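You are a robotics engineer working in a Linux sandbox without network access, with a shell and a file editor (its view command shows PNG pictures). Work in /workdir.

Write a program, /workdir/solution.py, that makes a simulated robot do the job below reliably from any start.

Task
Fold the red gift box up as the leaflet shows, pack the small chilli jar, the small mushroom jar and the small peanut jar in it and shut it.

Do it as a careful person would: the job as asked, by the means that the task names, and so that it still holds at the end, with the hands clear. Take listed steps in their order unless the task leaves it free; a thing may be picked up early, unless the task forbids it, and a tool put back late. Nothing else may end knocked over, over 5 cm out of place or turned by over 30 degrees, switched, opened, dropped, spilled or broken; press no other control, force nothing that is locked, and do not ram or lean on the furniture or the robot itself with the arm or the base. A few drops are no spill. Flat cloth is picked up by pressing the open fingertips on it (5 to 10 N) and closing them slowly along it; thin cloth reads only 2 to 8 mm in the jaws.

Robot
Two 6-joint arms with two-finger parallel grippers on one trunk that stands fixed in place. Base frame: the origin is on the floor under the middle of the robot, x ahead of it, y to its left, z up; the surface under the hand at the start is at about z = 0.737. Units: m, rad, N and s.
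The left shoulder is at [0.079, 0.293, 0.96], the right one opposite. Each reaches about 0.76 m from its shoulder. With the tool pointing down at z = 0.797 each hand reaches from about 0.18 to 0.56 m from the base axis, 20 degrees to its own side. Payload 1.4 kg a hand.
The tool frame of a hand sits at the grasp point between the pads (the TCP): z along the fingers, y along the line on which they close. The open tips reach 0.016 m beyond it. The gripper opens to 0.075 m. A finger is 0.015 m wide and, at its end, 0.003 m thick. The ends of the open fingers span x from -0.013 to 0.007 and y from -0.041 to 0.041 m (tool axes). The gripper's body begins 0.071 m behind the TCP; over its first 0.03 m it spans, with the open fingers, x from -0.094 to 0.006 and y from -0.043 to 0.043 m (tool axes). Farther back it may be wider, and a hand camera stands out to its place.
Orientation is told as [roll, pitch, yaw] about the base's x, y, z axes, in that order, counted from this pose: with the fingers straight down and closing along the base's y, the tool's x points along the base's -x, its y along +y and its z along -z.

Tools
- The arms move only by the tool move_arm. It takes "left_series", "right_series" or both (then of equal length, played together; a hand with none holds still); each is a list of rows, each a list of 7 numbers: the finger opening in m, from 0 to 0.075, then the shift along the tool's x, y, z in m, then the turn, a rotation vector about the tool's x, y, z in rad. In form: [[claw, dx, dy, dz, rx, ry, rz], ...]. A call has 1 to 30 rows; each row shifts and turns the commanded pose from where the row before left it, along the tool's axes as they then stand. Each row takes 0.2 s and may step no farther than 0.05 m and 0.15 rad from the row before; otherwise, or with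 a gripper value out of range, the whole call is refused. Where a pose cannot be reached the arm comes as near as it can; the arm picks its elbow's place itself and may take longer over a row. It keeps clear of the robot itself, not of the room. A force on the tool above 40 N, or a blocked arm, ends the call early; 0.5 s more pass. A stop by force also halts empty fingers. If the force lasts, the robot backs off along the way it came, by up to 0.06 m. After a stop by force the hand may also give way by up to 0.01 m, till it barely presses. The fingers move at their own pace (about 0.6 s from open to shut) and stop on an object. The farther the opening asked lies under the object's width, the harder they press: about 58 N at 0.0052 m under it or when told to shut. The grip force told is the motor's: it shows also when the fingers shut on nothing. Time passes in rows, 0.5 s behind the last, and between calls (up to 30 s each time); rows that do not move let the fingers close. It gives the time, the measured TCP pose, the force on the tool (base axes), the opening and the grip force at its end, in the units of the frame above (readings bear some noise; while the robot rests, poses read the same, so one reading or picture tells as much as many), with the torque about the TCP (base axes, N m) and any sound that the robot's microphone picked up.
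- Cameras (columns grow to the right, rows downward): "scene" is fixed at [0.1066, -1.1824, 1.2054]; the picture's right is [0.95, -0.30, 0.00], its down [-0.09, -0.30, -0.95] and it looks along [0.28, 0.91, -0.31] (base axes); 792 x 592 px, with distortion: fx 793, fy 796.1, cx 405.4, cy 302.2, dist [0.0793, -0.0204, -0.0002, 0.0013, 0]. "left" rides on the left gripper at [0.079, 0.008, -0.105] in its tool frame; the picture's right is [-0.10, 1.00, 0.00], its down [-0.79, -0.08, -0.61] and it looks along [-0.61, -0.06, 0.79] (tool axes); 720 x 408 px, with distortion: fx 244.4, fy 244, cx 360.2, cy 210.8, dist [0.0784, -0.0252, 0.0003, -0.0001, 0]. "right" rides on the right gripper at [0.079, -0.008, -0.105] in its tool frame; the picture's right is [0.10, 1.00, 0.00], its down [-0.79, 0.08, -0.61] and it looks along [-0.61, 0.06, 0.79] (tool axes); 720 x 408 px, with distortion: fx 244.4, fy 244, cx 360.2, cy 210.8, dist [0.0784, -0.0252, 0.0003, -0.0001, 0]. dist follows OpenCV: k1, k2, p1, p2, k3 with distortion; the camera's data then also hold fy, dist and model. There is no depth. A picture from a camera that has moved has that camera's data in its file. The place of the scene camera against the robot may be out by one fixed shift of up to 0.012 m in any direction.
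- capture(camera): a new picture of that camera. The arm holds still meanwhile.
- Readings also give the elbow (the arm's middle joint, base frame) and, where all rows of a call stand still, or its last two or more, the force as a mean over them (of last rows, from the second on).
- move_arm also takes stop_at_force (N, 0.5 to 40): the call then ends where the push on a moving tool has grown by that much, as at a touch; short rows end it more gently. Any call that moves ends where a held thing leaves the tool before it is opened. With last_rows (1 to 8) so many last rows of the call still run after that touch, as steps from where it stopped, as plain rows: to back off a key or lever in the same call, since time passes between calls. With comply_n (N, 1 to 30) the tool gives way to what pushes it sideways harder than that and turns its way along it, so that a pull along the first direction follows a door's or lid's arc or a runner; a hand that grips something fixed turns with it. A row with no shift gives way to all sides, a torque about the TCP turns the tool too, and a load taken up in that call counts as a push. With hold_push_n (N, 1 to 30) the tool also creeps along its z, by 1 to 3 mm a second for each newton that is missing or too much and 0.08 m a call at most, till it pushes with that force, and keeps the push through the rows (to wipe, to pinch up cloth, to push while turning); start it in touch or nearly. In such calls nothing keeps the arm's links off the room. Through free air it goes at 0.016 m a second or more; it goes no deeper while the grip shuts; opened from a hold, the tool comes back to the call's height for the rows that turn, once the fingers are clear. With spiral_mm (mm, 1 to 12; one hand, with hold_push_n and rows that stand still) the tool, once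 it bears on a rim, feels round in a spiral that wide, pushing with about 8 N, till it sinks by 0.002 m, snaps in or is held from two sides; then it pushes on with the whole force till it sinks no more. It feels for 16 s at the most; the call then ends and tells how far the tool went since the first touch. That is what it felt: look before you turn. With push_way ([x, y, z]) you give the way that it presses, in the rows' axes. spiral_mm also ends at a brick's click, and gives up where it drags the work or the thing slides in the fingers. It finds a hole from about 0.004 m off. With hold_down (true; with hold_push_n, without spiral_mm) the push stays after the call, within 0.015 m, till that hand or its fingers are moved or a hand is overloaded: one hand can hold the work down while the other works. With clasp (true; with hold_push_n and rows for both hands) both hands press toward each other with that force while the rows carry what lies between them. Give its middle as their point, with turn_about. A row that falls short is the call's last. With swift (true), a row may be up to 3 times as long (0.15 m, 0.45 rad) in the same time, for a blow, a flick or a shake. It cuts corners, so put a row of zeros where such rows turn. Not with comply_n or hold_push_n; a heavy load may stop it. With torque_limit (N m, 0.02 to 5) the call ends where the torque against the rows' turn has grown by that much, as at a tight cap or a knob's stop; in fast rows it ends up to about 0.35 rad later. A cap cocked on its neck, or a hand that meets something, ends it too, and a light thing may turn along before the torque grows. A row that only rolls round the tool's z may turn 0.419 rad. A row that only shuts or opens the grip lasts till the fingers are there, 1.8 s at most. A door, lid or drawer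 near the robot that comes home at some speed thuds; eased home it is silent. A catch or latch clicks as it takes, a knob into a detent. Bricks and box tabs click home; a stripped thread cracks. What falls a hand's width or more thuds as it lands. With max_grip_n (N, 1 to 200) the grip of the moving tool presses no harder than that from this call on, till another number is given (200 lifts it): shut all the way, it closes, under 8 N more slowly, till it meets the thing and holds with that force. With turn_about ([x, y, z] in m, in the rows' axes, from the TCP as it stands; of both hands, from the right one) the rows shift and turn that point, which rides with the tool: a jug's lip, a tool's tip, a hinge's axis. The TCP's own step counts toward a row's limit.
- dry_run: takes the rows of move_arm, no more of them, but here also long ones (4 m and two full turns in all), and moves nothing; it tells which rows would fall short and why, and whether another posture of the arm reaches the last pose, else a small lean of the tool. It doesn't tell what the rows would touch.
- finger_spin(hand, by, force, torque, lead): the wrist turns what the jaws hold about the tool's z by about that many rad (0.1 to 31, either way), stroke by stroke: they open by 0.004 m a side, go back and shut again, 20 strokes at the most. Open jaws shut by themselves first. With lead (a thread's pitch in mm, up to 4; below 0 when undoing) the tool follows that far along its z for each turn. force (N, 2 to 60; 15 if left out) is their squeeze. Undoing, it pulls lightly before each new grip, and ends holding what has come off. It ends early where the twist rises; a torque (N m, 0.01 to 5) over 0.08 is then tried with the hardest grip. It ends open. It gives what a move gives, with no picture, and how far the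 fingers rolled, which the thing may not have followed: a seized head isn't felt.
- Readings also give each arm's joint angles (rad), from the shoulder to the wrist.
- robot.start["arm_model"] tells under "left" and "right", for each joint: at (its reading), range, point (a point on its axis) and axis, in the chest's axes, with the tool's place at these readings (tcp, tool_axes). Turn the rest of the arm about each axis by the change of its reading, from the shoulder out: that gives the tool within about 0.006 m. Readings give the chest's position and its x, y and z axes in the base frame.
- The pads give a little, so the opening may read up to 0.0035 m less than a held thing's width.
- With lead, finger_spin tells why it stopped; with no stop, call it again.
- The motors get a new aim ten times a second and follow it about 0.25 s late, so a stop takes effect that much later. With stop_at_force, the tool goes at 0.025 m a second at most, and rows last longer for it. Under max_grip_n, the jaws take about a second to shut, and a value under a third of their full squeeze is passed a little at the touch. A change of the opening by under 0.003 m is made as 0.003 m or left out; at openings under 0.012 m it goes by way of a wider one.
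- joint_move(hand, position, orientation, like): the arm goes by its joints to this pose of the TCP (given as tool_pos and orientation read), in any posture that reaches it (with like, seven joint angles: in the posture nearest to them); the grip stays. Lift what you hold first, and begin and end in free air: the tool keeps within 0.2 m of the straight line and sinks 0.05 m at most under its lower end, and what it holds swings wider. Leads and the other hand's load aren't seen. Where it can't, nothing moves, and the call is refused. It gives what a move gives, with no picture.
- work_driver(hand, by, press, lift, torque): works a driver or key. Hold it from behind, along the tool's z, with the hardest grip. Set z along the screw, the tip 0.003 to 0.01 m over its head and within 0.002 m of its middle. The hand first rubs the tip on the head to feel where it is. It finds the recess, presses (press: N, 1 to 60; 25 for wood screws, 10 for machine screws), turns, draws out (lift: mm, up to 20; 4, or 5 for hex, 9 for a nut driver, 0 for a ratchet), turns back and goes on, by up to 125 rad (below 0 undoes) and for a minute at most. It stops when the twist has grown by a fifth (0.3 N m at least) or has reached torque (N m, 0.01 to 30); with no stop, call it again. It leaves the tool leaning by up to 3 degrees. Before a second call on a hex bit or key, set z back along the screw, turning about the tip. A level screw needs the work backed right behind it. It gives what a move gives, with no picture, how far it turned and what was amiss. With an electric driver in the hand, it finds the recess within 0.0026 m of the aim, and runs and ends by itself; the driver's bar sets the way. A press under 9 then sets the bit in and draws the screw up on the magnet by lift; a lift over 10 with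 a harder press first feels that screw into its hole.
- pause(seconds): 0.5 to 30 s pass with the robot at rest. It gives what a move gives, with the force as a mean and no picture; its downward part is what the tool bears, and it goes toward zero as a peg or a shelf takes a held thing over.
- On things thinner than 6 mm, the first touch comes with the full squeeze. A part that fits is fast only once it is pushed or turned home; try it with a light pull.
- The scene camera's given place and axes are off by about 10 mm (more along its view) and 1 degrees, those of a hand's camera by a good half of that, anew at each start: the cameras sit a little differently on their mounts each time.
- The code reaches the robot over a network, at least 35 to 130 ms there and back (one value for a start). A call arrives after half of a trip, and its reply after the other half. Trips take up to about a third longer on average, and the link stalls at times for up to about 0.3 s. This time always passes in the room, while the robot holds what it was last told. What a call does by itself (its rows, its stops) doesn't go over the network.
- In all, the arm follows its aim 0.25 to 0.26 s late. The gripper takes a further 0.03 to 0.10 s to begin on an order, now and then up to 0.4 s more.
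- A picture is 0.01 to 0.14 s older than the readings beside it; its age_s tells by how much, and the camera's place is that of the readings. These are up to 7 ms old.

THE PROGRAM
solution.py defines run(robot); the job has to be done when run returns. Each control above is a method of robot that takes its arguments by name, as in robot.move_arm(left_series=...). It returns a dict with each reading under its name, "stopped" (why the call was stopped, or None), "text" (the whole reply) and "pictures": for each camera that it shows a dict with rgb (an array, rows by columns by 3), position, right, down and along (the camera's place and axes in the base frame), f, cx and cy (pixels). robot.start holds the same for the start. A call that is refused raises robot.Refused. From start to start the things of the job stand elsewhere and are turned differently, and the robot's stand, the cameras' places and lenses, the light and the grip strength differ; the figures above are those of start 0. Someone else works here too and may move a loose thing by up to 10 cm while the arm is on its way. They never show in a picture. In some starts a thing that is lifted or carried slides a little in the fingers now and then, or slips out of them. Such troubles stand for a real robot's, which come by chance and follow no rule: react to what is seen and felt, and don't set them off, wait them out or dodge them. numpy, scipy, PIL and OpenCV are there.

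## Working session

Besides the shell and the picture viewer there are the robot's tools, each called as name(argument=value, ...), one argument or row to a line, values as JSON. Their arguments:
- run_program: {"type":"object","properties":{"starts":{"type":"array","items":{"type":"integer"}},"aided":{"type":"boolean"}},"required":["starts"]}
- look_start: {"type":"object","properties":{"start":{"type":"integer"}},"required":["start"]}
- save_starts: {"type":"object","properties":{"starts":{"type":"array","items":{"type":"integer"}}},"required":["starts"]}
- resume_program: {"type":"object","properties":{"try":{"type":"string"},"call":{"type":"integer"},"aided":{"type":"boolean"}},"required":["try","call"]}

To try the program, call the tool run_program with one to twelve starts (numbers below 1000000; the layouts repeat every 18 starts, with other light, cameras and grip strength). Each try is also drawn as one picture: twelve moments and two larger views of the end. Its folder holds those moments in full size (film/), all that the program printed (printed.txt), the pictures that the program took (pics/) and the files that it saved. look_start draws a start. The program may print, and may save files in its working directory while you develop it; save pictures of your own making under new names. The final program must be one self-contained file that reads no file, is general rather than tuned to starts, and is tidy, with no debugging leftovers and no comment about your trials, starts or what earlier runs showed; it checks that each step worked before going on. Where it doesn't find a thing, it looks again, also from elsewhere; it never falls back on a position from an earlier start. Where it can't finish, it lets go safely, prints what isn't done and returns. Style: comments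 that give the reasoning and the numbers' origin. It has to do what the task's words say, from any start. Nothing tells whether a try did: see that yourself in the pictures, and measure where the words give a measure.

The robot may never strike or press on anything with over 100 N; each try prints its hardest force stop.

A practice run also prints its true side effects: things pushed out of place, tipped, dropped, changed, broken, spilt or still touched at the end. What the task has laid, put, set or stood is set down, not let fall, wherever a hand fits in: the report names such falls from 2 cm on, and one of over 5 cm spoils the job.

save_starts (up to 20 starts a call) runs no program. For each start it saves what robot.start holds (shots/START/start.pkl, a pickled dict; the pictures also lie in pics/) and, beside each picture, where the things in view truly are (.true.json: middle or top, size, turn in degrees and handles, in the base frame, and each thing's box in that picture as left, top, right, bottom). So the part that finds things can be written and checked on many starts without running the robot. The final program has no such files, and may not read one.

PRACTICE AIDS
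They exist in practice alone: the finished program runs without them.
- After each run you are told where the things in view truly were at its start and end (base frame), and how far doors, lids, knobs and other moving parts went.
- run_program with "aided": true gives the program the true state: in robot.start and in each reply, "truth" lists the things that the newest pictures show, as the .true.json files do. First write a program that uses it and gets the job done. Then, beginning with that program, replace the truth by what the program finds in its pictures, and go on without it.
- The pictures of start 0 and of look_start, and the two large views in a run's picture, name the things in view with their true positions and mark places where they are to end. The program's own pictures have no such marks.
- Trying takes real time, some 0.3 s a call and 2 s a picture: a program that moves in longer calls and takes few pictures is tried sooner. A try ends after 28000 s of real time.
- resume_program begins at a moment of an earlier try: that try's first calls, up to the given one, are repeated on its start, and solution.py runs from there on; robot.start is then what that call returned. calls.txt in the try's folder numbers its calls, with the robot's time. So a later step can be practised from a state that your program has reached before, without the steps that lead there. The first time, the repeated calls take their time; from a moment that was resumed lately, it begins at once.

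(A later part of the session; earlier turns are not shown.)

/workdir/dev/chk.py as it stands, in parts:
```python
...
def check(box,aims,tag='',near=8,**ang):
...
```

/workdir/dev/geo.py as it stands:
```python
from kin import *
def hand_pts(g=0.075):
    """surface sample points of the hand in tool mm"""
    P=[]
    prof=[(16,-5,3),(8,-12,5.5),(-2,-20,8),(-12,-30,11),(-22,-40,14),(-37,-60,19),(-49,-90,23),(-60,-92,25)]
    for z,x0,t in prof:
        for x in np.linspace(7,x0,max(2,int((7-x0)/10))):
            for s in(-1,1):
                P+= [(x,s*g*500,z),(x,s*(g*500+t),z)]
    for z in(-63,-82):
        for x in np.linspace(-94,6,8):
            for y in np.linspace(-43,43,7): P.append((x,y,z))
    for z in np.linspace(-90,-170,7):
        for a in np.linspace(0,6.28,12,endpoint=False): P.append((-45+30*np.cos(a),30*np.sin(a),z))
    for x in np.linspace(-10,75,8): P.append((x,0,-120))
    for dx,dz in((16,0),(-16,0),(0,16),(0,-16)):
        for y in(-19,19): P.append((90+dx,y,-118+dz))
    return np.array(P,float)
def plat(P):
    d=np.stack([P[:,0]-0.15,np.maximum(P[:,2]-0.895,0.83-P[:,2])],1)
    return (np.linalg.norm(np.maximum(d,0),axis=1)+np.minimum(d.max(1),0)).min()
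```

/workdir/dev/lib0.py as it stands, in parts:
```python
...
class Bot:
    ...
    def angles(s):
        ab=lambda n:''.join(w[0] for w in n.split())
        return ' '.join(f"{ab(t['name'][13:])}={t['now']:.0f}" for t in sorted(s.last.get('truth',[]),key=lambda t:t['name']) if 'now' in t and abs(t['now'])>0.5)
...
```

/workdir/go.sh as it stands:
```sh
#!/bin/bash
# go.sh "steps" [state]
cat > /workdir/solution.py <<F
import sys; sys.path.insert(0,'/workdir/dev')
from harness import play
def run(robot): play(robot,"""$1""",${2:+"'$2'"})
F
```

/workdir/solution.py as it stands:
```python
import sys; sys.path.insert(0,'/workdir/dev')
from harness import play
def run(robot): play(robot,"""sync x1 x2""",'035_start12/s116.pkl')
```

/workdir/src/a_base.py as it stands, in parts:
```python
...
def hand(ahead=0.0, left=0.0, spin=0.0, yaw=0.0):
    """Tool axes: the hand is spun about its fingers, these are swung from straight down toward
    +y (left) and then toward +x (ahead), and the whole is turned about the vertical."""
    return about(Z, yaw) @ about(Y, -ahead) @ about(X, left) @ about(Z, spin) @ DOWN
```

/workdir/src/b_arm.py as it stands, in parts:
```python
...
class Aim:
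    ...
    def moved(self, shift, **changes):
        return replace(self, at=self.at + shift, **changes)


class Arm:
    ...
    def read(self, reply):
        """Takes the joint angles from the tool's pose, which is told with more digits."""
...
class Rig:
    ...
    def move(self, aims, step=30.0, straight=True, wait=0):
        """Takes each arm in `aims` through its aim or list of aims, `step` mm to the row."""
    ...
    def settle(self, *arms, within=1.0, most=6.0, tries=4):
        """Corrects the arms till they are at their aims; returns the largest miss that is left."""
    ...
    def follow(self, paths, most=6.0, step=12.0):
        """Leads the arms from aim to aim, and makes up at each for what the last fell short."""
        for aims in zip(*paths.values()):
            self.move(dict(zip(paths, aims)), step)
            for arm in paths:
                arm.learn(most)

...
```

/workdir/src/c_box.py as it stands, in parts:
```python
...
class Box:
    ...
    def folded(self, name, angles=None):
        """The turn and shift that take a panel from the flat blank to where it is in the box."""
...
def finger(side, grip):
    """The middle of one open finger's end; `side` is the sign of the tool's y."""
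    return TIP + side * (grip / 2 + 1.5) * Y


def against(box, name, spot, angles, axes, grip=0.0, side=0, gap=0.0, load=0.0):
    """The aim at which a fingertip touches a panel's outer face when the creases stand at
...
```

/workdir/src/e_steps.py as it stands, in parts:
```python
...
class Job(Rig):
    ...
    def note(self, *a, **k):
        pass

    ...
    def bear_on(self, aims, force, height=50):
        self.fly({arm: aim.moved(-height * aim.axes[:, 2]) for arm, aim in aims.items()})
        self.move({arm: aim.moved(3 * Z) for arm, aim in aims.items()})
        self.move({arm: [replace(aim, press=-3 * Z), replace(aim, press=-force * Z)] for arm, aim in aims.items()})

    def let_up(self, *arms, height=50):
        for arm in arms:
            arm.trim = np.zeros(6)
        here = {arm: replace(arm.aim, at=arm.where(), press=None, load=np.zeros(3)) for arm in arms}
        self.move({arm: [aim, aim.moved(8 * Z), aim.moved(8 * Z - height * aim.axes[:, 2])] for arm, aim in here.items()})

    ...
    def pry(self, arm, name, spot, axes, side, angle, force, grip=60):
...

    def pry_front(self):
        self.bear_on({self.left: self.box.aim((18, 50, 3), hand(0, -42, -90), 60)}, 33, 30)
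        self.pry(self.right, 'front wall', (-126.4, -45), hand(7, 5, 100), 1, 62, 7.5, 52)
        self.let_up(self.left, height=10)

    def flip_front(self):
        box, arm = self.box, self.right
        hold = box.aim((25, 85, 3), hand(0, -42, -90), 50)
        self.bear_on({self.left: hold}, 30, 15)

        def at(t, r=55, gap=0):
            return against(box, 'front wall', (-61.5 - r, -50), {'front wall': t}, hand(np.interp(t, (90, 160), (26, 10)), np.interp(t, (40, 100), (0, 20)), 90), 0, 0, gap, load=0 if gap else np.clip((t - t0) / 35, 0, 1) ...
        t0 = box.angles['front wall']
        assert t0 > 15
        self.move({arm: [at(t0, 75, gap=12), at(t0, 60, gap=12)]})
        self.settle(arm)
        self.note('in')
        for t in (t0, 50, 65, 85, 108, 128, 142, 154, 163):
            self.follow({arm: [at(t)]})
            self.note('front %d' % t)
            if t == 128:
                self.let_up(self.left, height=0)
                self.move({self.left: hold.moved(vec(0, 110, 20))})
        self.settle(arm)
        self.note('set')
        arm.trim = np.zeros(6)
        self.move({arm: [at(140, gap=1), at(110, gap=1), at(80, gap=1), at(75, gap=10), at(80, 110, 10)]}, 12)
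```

```bash
cd /workdir
python3 - <<'E'
s=open('/workdir/src/e_steps.py').read()
i=s.index("    def pry_front")
s=s[:i]+'''    def pry_front(self):
        self.bear_on({self.left: self.box.aim((-15, 55, 3), hand(0, -40, -90), 65)}, 30, 30)
        self.pry(self.right, 'right front ear', (-82, -157.8), hand(0, 9, -2.5), -1, 60, 5)

    def lift_front(self):
        box, arm = self.box, self.right

        def at(t, e, out=32, grip=0):
            own, shift = box.folded('right front ear', {'front wall': t, 'right front ear': e})
            return box.aim(own @ vec(-98, -99.8 - out, 1.5) + shift, own @ hand(0, 90), grip, load=min(t / 14, 1) * 4 * vec(sin(t), 0, cos(t)))
        self.move({arm: [arm.aim.moved(25 * Z, press=None), at(0, 36, 85, 30)]})
        self.follow({arm: [at(0, 33, 62, 30), at(0, 33, 34, 30)]})
        self.note('around')
        self.move({arm: at(0, 33)}, wait=3)
        self.note('shut')
        for t, e in ((10, 45), (30, 50), (52, 50)):
            self.follow({arm: [at(t, e)]})
            self.note('lift %d' % t)
        arm.trim = np.zeros(6)
        self.move({arm: replace(at(22, 35), load=np.zeros(3))})
        self.move({arm: replace(arm.aim, grip=30)}, wait=2)
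        self.move({arm: replace(at(22, 35, 85, 30), load=np.zeros(3))})
        self.let_up(self.left, height=10)

    def flip_front(self):
        box, arm = self.box, self.right
        hold = box.aim((25, 85, 3), hand(0, -42, -90), 50)
        self.bear_on({self.left: hold}, 30, 15)
        t0 = box.angles['front wall']
        assert t0 > 12

        def at(t, r=52, gap=0):
            return against(box, 'front wall', (-61.5 - r, -60), {'front wall': t}, hand(25, np.interp(t, (40, 100), (0, 15)), 90), 40, 1, gap, load=0 if gap else np.clip((t - t0) / 30, 0, 1) * 200 / 60)

        def edge(t, gap=0, below=18):
            corner = vec(-61.5 - 65 * cos(t) - 1.5 * sin(t) - gap, -60, 65 * sin(t))
            return box.aim(corner, hand(25, 0, 90), 40, finger(1, 37) - below * Z, at(t, gap=gap).load @ box.axes + (0 if gap else 1.5 * X))
        self.fly({arm: edge(t0, 10).moved(35 * Z + 15 * X)})
        self.move({arm: [edge(t0, 10).moved(25 * Z), edge(t0, 10, 65 * sin(t0) - 3)]})
        self.settle(arm)
        self.note('in')
        for aim in [edge(t0, 0, 65 * sin(t0) - 3), edge(32), edge(46), edge(62)] + [at(t) for t in (80, 100, 120, 137)]:
            self.follow({arm: [aim]})
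            self.note('front')
        self.settle(arm)
        self.note('set')
        arm.trim = np.zeros(6)
        self.move({arm: [at(110, gap=1), at(80, gap=1), at(70, gap=14), at(70, 100, 14)]}, 12)
        self.let_up(self.left, height=10)
'''
open('/workdir/src/e_steps.py','w').write(s)
E
cat > dev/t.py <<'E'
from chk import *
b=Box(410,0,740,0)
H=b.aim((-15,55,3),hand(0,-40,-90),65,press=-30*Z)
def at(t, e, out=32, grip=3):
    own, shift = b.folded('right front ear', {'front wall': t, 'right front ear': e})
    return b.aim(own @ vec(-98, -99.8 - out, 1.5) + shift, own @ hand(0, 90), grip, load=min(t / 14, 1) * 4 * vec(sin(t), 0, cos(t)))
check(b,{L:H,R:at(0,33,34,30)},'in',bw=65,rfe=25)
for t,e in ((10,45),(30,50),(52,50)): check(b,{L:H,R:at(t,e)},f'{t}',fw=t,rfe=e)
H=b.aim((25,85,3),hand(0,-42,-90),50,press=-30*Z)
for t,g in ((20,10),(20,0),(46,0),(62,0)):
    check(b,{L:H,R:b.aim(vec(-61.5 - 65 * cos(t) - 1.5 * sin(t) - g, -60, 65 * sin(t)), hand(25, 0, 90), 40, finger(1, 37) - 18 * Z)},f'e{t}',fw=t,rfe=25)
for t in (80,100,120,137): check(b,{L:H,R:against(b, 'front wall', (-61.5 - 52, -60), {'front wall': t}, hand(25, 15, 90), 40, 1,load=3.3)},f'{t}',fw=t,rfe=0)
E
python3 dev/t.py; ./go.sh "sync pry_front sync lift_front sync flip_front snap('scene')" 035_start12/s116.pkl
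```

```text
in | L:J5=53 | R:J5=31 rfe/fin@23=7
10 | L:J5=53 | R:J5=40 rfe/fin@26=1
30 | L:J5=53 | R:J4=32 rfe/fin@26=1
52 | L:J5=53 | R:MISS9 J4=1 table/rail=-13 rfe/fin@23=1 rbe/rail=-1 row/fin@65=-3 rwt/fin@66=-6 riw/rail=-8
e20 | L:J5=49 bw/fin@6=7 lbe/fin@12=7 | R:J3=51
e20 | L:J5=49 bw/fin@6=7 lbe/fin@12=7 | R:J3=52 fw/fin@19=1
e46 | L:J5=49 bw/fin@6=7 lbe/fin@12=7 | R:J3=55 fw/fin@19=2
e62 | L:J5=49 bw/fin@6=7 lbe/fin@12=7 | R:J3=58 fw/fin@19=2
80 | L:J5=49 bw/fin@6=7 lbe/fin@12=7 | R:J3=46 fw/fin@0=2
100 | L:J5=49 bw/fin@6=7 lbe/fin@12=7 | R:J3=49 fw/fin@-0=2
120 | L:J5=49 bw/fin@6=7 lfe/fin@69=8 lbe/fin@12=7 | R:J3=52 fw/fin@-1=2
137 | L:J5=49 fw/fin@41=-1 bw/fin@6=7 lfe/fin@55=-2 lbe/fin@12=7 | R:J3=54 fw/fin@-1=2
```

```bash
cd /workdir && cat > dev/t.py <<'E'
from chk import *
b=Box(410,0,740,0)
H=b.aim((-15,55,3),hand(0,-40,-90),65,press=-30*Z)
for ph in (15,22):
  def at(t, e, out=32, grip=3):
    own, shift = b.folded('right front ear', {'front wall': t, 'right front ear': e})
    return b.aim(own @ vec(-95, -99.8 - out, 1.5) + shift, own @ hand(0, 90,0,-ph), grip, load=min(t / 14, 1) * 4 * vec(sin(t), 0, cos(t)))
  check(b,{L:H,R:at(0,36,85,30)},'pre',bw=65,rfe=25,fw=0)
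  check(b,{L:H,R:at(0,33,34,30)},'in',bw=65,rfe=25)
  for t,e in ((10,45),(30,55),(47,58)): check(b,{L:H,R:at(t,e)},f'{t}',fw=t,rfe=e,near=20)
E
python3 dev/t.py
```

```text
pre | L:J5=53 | R:J3=29 plat/cam=29
in | L:J5=53 | R:J3=26 plat/cam=29 rfe/fin@26=7
10 | L:J5=53 fw/fin@6=11 | R:J3=37 rfe/fin@21=1
30 | L:J5=53 fw/fin@6=11 | R:J5=50 rfe/fin@18=1
47 | L:J5=53 fw/fin@6=10 | R:J4=26 rfe/fin@18=1
pre | L:J5=53 | R:J3=20 plat/cam=17
in | L:J5=53 | R:J3=19 plat/cam=19 rfe/fin@27=7
10 | L:J5=53 fw/fin@6=11 | R:J3=29 plat/cam=32 rfe/fin@19=1
30 | L:J5=53 fw/fin@6=11 | R:J5=54 rfe/fin@30=1
47 | L:J5=53 fw/fin@6=10 | R:J4=36 rfe/fin@19=1
```

```bash
cd /workdir && cat go.sh && wc -l src/*.py dev/*.py
```

```text
#!/bin/bash
# go.sh "steps" [state]
cat > /workdir/solution.py <<F
import sys; sys.path.insert(0,'/workdir/dev')
from harness import play
def run(robot): play(robot,"""$1""",${2:+"'$2'"})
F
   55 src/a_base.py
  260 src/b_arm.py
  142 src/c_box.py
  174 src/d_see.py
  189 src/e_steps.py
   49 dev/chk.py
   25 dev/common.py
   60 dev/fit0.py
   21 dev/fit1.py
   32 dev/fit2.py
   31 dev/fit3.py
   38 dev/fit4.py
   17 dev/fit5.py
   21 dev/geo.py
   70 dev/harness.py
   29 dev/kin.py
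   73 dev/lib0.py
   16 dev/sheet.py
   10 dev/t.py
   22 dev/t_cal.py
   12 dev/v.py
   21 dev/x.py
 1367 total
```

```bash
cd /workdir && cat src/a_base.py src/b_arm.py
```

```text
"""Folds the red gift box as its leaflet shows, packs the three jars and shuts the lid.

Lengths are in mm, forces in N and the angles of creases and of the hand in degrees; only the
calls to the robot use m and rad.
"""
from dataclasses import dataclass, field, replace

import cv2
import numpy as np
from scipy.ndimage import map_coordinates
from scipy.optimize import least_squares
from scipy.spatial.transform import Rotation

X, Y, Z = np.eye(3)
MIRROR = np.diag([1.0, -1.0, 1.0])
DOWN = np.diag([-1.0, 1.0, -1.0])  # the tool's axes at roll = pitch = yaw = 0
TABLE_GUESS = 740.0  # the table lies within about 10 mm of this; the cameras give the rest


class Failed(Exception):
    """A step could not be done; the text says which."""


def vec(*values):
    return np.array(values, float)


def unit(v):
    return v / np.maximum(np.linalg.norm(v, axis=-1, keepdims=True), 1e-9)


def turn(rotation_vector):
    return cv2.Rodrigues(np.asarray(rotation_vector, float))[0]


def turn_vector(matrix):
    return Rotation.from_matrix(matrix).as_rotvec()


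def about(axis, degrees):
    return turn(axis * np.radians(degrees))


def sin(degrees):
    return np.sin(np.radians(degrees))


def cos(degrees):
    return np.cos(np.radians(degrees))


def hand(ahead=0.0, left=0.0, spin=0.0, yaw=0.0):
    """Tool axes: the hand is spun about its fingers, these are swung from straight down toward
    +y (left) and then toward +x (ahead), and the whole is turned about the vertical."""
    return about(Z, yaw) @ about(Y, -ahead) @ about(X, left) @ about(Z, spin) @ DOWN
from a_base import *
# ------------------------------------------------------------------------------------------
# The arms
# ------------------------------------------------------------------------------------------

OPEN = 75.0
TIP = vec(1, 0, 16)  # the middle of the shut fingers' ends, in the tool frame
JOINTS = [0, 1, 3, 4, 5, 6]  # of the seven angles that are told, the third never moves
# Measured by pressing on the table and comparing the joints' aims, readings and torques.
GIVE = vec(10, 5, 12, 12, 14, 10) / 100  # the links yield this much more than the motors read
STIFFNESS = vec(80, 80, 80, 10, 10, 10) * 1e3 / (1 + GIVE)  # N mm / rad
FRICTION = vec(300, 800, 500, 200, 100, 60)  # N mm
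# The elbow and the wrist sag under the hand's weight by this many rad per mm that the hand
# stands out from them; the motors' readings do not show it, the hand's camera does.
SAG = vec(0, 0.7, 2.2, 7.0, 0, 0) * 1e-5
# How far an arm may differ from its readings at a start (one standard deviation): joint zeros,
# then shift and turn of the arm's foot, then shift and turn of the camera on its mount.
ERROR_SIZES = np.r_[[0.015] * 3, [0.05] * 3, [8] * 3, [0.008] * 3, [5] * 3, [0.01] * 3]


@dataclass
class Aim:
    """Where a point of the tool is to be, and with what force it is to bear on the work."""
    at: np.ndarray
    axes: np.ndarray
    grip: float = 0.0
    point: np.ndarray = field(default_factory=lambda: TIP)
    load: np.ndarray = field(default_factory=lambda: np.zeros(3))  # expected; the place counts
    press: np.ndarray = None  # kept; along it the tool goes wherever the work lets it

    def moved(self, shift, **changes):
        return replace(self, at=self.at + shift, **changes)


class Arm:
    """One arm's geometry, its errors as the cameras found them, and what it was last told."""

    def __init__(self, start, name):
        self.name = name
        self.side = 1 if name == 'left' else -1
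        model = start['arm_model'][name]
        chest, origin = np.array(start['chest axes']).T, np.array(start['chest position'])
        self.zero = np.array(model['at'])[JOINTS]
        self.limits = np.array(model['range'])[JOINTS].T
        self.points = (np.array(model['point'])[JOINTS] @ chest.T + origin) * 1e3
        self.axes = unit(np.array(model['axis'])[JOINTS] @ chest.T)
        self.tcp = (chest @ model['tcp'] + origin) * 1e3
        self.tool = Rotation.from_matrix(chest @ np.array(model['tool_axes']).T).as_matrix()
        self.errors = np.zeros(len(ERROR_SIZES))
        self.told = self.zero
        self.read(start)
        self.grip = self.width
        self.forget_aim()
        place, axes = self.chain(self.q)[:2]
        centre, view = camera_of(start['pictures'][name])
        self.mount = axes.T @ (centre - place), axes.T @ view

    def read(self, reply):
        """Takes the joint angles from the tool's pose, which is told with more digits."""
        place = np.array(reply[self.name + '_tool_pos']) * 1e3
        axes = Rotation.from_euler('xyz', reply[self.name + '_orientation']).as_matrix() @ DOWN
        seed = np.array(reply[self.name + '_joint angles'])[JOINTS]
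        self.motors = self.invert(self.chain, place, axes, seed, margin=-0.2)[0]
        self.q = self.motors - GIVE * (self.told - self.motors)
        self.width = reply[self.name + '_gripper_width'] * 1e3

    def forget_aim(self):
        self.told = self.goal = self.q = self.motors
        self.trim = np.zeros(6)
        place, axes = self.pose(self.q)[:2]
        self.aim = Aim(place + axes @ TIP, axes, self.grip)

    def chain(self, q):
        """The tool's place and axes and the joints' points and axes, as the robot reckons."""
        axes, shift = np.eye(3), np.zeros(3)
        points, lines = np.empty((2, 6, 3))
        for i in range(6):
            points[i], lines[i] = axes @ self.points[i] + shift, axes @ self.axes[i]
            axes = axes @ turn(self.axes[i] * (q[i] - self.zero[i]))
            shift = points[i] - axes @ self.points[i]
        return axes @ self.tcp + shift, axes @ self.tool, points, lines

    def pose(self, q, errors=None):
        """The same as chain, but where the tool truly is at these readings."""
        errors = self.errors if errors is None else errors
        place, axes, points, lines = self.chain(q)
        lever = place + axes @ vec(-40, 0, -90) - points  # to the middle of the hand
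        sag = SAG * (lines[:, 1] * lever[:, 0] - lines[:, 0] * lever[:, 1])
        place, axes, points, lines = self.chain(q + errors[:6] + sag)
        tilt, foot = turn(errors[9:12]), self.points[0]
        return (foot + errors[6:9] + tilt @ (place - foot), tilt @ axes,
                points + errors[6:9], lines)

    def invert(self, forward, place, axes, q, margin=0.02):
        """Joint angles for a pose, and by how many mm they miss it (1 rad counts as 200 mm)."""
        for _ in range(40):
            now, now_axes, points, lines = forward(q)
            miss = np.r_[place - now, 200 * turn_vector(axes @ now_axes.T)]
            if np.linalg.norm(miss) < 0.05:
                break
            jacobian = np.vstack([np.cross(lines, now - points).T, 200 * lines.T])
            step = jacobian.T @ np.linalg.solve(jacobian @ jacobian.T + 10 * np.eye(6), miss)
            step *= min(1, 0.4 / np.abs(step).max())
            q = np.clip(q + step, self.limits[0] + margin, self.limits[1] - margin)
        return q, np.linalg.norm(miss)

    def solve(self, aim, seed=None):
        seed = self.zero if seed is None else seed
        return self.invert(self.pose, aim.at - aim.axes @ aim.point, aim.axes, seed)

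    def where(self, point=None):
        place, axes = self.pose(self.q)[:2]
        return place + axes @ (self.aim.point if point is None else point)

    def levers(self, q, point):
        """Each joint's torque for each newton along x, y and z at a point of the tool."""
        place, axes, points, lines = self.pose(q)
        return np.cross(lines, place + axes @ point - points)

    def force_of(self, stretch):
        """The force at the aimed point that best explains a stretch of the soft joints."""
        levers = self.levers(self.q, self.aim.point) / FRICTION[:, None]
        return np.linalg.lstsq(levers, stretch * STIFFNESS / FRICTION, rcond=None)[0]

    def force(self):
        """What the tool now exerts, to within the joints' friction: 1 N across, 3 N upright."""
        return self.force_of(self.told - self.q)

    def stretch(self, force):
        return self.levers(self.goal, self.aim.point) @ force / STIFFNESS

    def plan(self, aim, step, straight):
        """Joint aims, one for each row, from the last aim to this one.

        The wrist gives way by 7 mm for each newton, so the joints are aimed beyond their goal
        by as much as the force will push them back."""
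        first, before, lead = self.goal, self.aim, self.told - self.goal
        goal, miss = self.solve(aim, first if straight else None)
        if miss > 12:
            raise Failed(f'the {self.name} hand does not reach {np.round(aim.at)}')
        self.goal, self.aim = goal, aim
        new_lead = self.trim + self.stretch(aim.load + (0 if aim.press is None else aim.press))
        origin = before.at + before.axes @ (aim.point - before.point)
        swing = turn_vector(aim.axes @ before.axes.T)
        count = int(max(np.linalg.norm(aim.at - origin) / step,
                        np.abs(goal + new_lead - self.told).max() / 0.12)) + 1
        path, q = [], first
        for share in np.arange(1, count) / count:
            if straight:
                q = self.solve(replace(aim, at=origin + share * (aim.at - origin),
                                       axes=turn(share * swing) @ before.axes), q)[0]
            else:
                q = first + share * (goal - first)
            path.append(q + lead + share * (new_lead - lead))
        path = np.clip(path + [goal + new_lead], self.limits[0] + 0.01, self.limits[1] - 0.01)
        self.told = path[-1]
        return [(q, aim.grip) for q in path]

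    def learn(self, most):
        """Adds what the arm fell short by to its later aims, up to a force of `most`."""
        goal, aim = self.goal, self.aim
        if aim.press is not None:
            way = unit(aim.press)
            goal = self.solve(aim.moved(way * (way @ (self.where() - aim.at))), goal)[0]
        self.trim = self.trim + 0.8 * (goal - self.q)
        if aim.press is not None:
            self.trim -= self.stretch(way * (way @ self.force_of(self.trim)))
        self.trim *= min(1, most / (np.linalg.norm(self.force_of(self.trim)) + 1e-9))
        self.trim = np.clip(self.trim, -0.25, 0.25)

    def miss(self):
        off = self.where() - self.aim.at
        if self.aim.press is not None:
            off -= unit(self.aim.press) * (unit(self.aim.press) @ off)
        return np.linalg.norm(off)


def camera_of(picture):
    axes = np.array([picture['right'], picture['down'], picture['along']]).T
    return np.array(picture['position']) * 1e3, Rotation.from_matrix(axes).as_matrix()


class Rig:
    """Moves the two arms."""

    def __init__(self, robot):
        self.robot = robot
        self.left, self.right = self.arms = [Arm(robot.start, name) for name in ('left', 'right')]
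        self.heard = ''

    def move(self, aims, step=30.0, straight=True, wait=0):
        """Takes each arm in `aims` through its aim or list of aims, `step` mm to the row."""
        paths = {}
        for arm, wanted in aims.items():
            paths[arm] = [(arm.told, arm.grip)]
        before = {arm: (arm.told, arm.goal, arm.aim) for arm in aims}
        try:
            for arm, wanted in aims.items():
                for aim in wanted if isinstance(wanted, list) else [wanted]:
                    paths[arm] += arm.plan(aim, step, straight)
        except Failed:
            for arm in aims:
                arm.told, arm.goal, arm.aim = before[arm]
            raise
        length = max(map(len, paths.values())) + wait
        rows = {arm: [] for arm in paths}
        for i in range(1, length):
            legs = {}
            for arm, path in paths.items():
                (q0, _), (q1, grip) = path[min(i - 1, len(path) - 1)], path[min(i, len(path) - 1)]
                (p0, axes0), (p1, axes1) = arm.chain(q0)[:2], arm.chain(q1)[:2]
                legs[arm] = grip, axes0.T @ (p1 - p0), turn_vector(axes0.T @ axes1)
            # A row may step 50 mm and 0.15 rad.
            parts = int(max(max(np.linalg.norm(shift) / 49, np.linalg.norm(swing) / 0.148)
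                            for _, shift, swing in legs.values())) + 1
            for arm, (grip, shift, swing) in legs.items():
                for k in range(parts):
                    own = turn(swing * k / parts).T @ shift / parts
                    rows[arm].append(np.r_[grip / 1e3, own / 1e3, swing / parts].tolist())
        self.play(rows)

    def play(self, rows):
        for first in range(0, len(next(iter(rows.values()))), 30):
            series = {arm.name + '_series': own[first:first + 30] for arm, own in rows.items()}
            reply = self.robot.move_arm(**series)
            for arm in self.arms:
                arm.read(reply)
            for arm in rows:
                arm.grip = series[arm.name + '_series'][-1][0] * 1e3
            lines = reply['text'].split('\n')
            self.heard += ' '.join(line for line in lines if 'sound' in line or 'heard' in line)
            why = reply['stopped'] or ' '.join(line for line in lines if 'out of reach' in line)
            if why:
                for arm in rows:
                    arm.forget_aim()
                raise Failed('a move ended early: ' + why)

    def settle(self, *arms, within=1.0, most=6.0, tries=4):
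        """Corrects the arms till they are at their aims; returns the largest miss that is left."""
        for _ in range(tries):
            off = [arm for arm in arms if arm.miss() > within]
            if not off:
                break
            for arm in off:
                arm.learn(most)
            self.move({arm: arm.aim for arm in off})
        return max(arm.miss() for arm in arms)

    def follow(self, paths, most=6.0, step=12.0):
        """Leads the arms from aim to aim, and makes up at each for what the last fell short."""
        for aims in zip(*paths.values()):
            self.move(dict(zip(paths, aims)), step)
            for arm in paths:
                arm.learn(most)

    def fly(self, aims, straight=False):
        """A quick move through free air, where earlier corrections no longer apply."""
        for arm in aims:
            arm.trim = np.zeros(6)
        self.move(aims, 45.0, straight)
```

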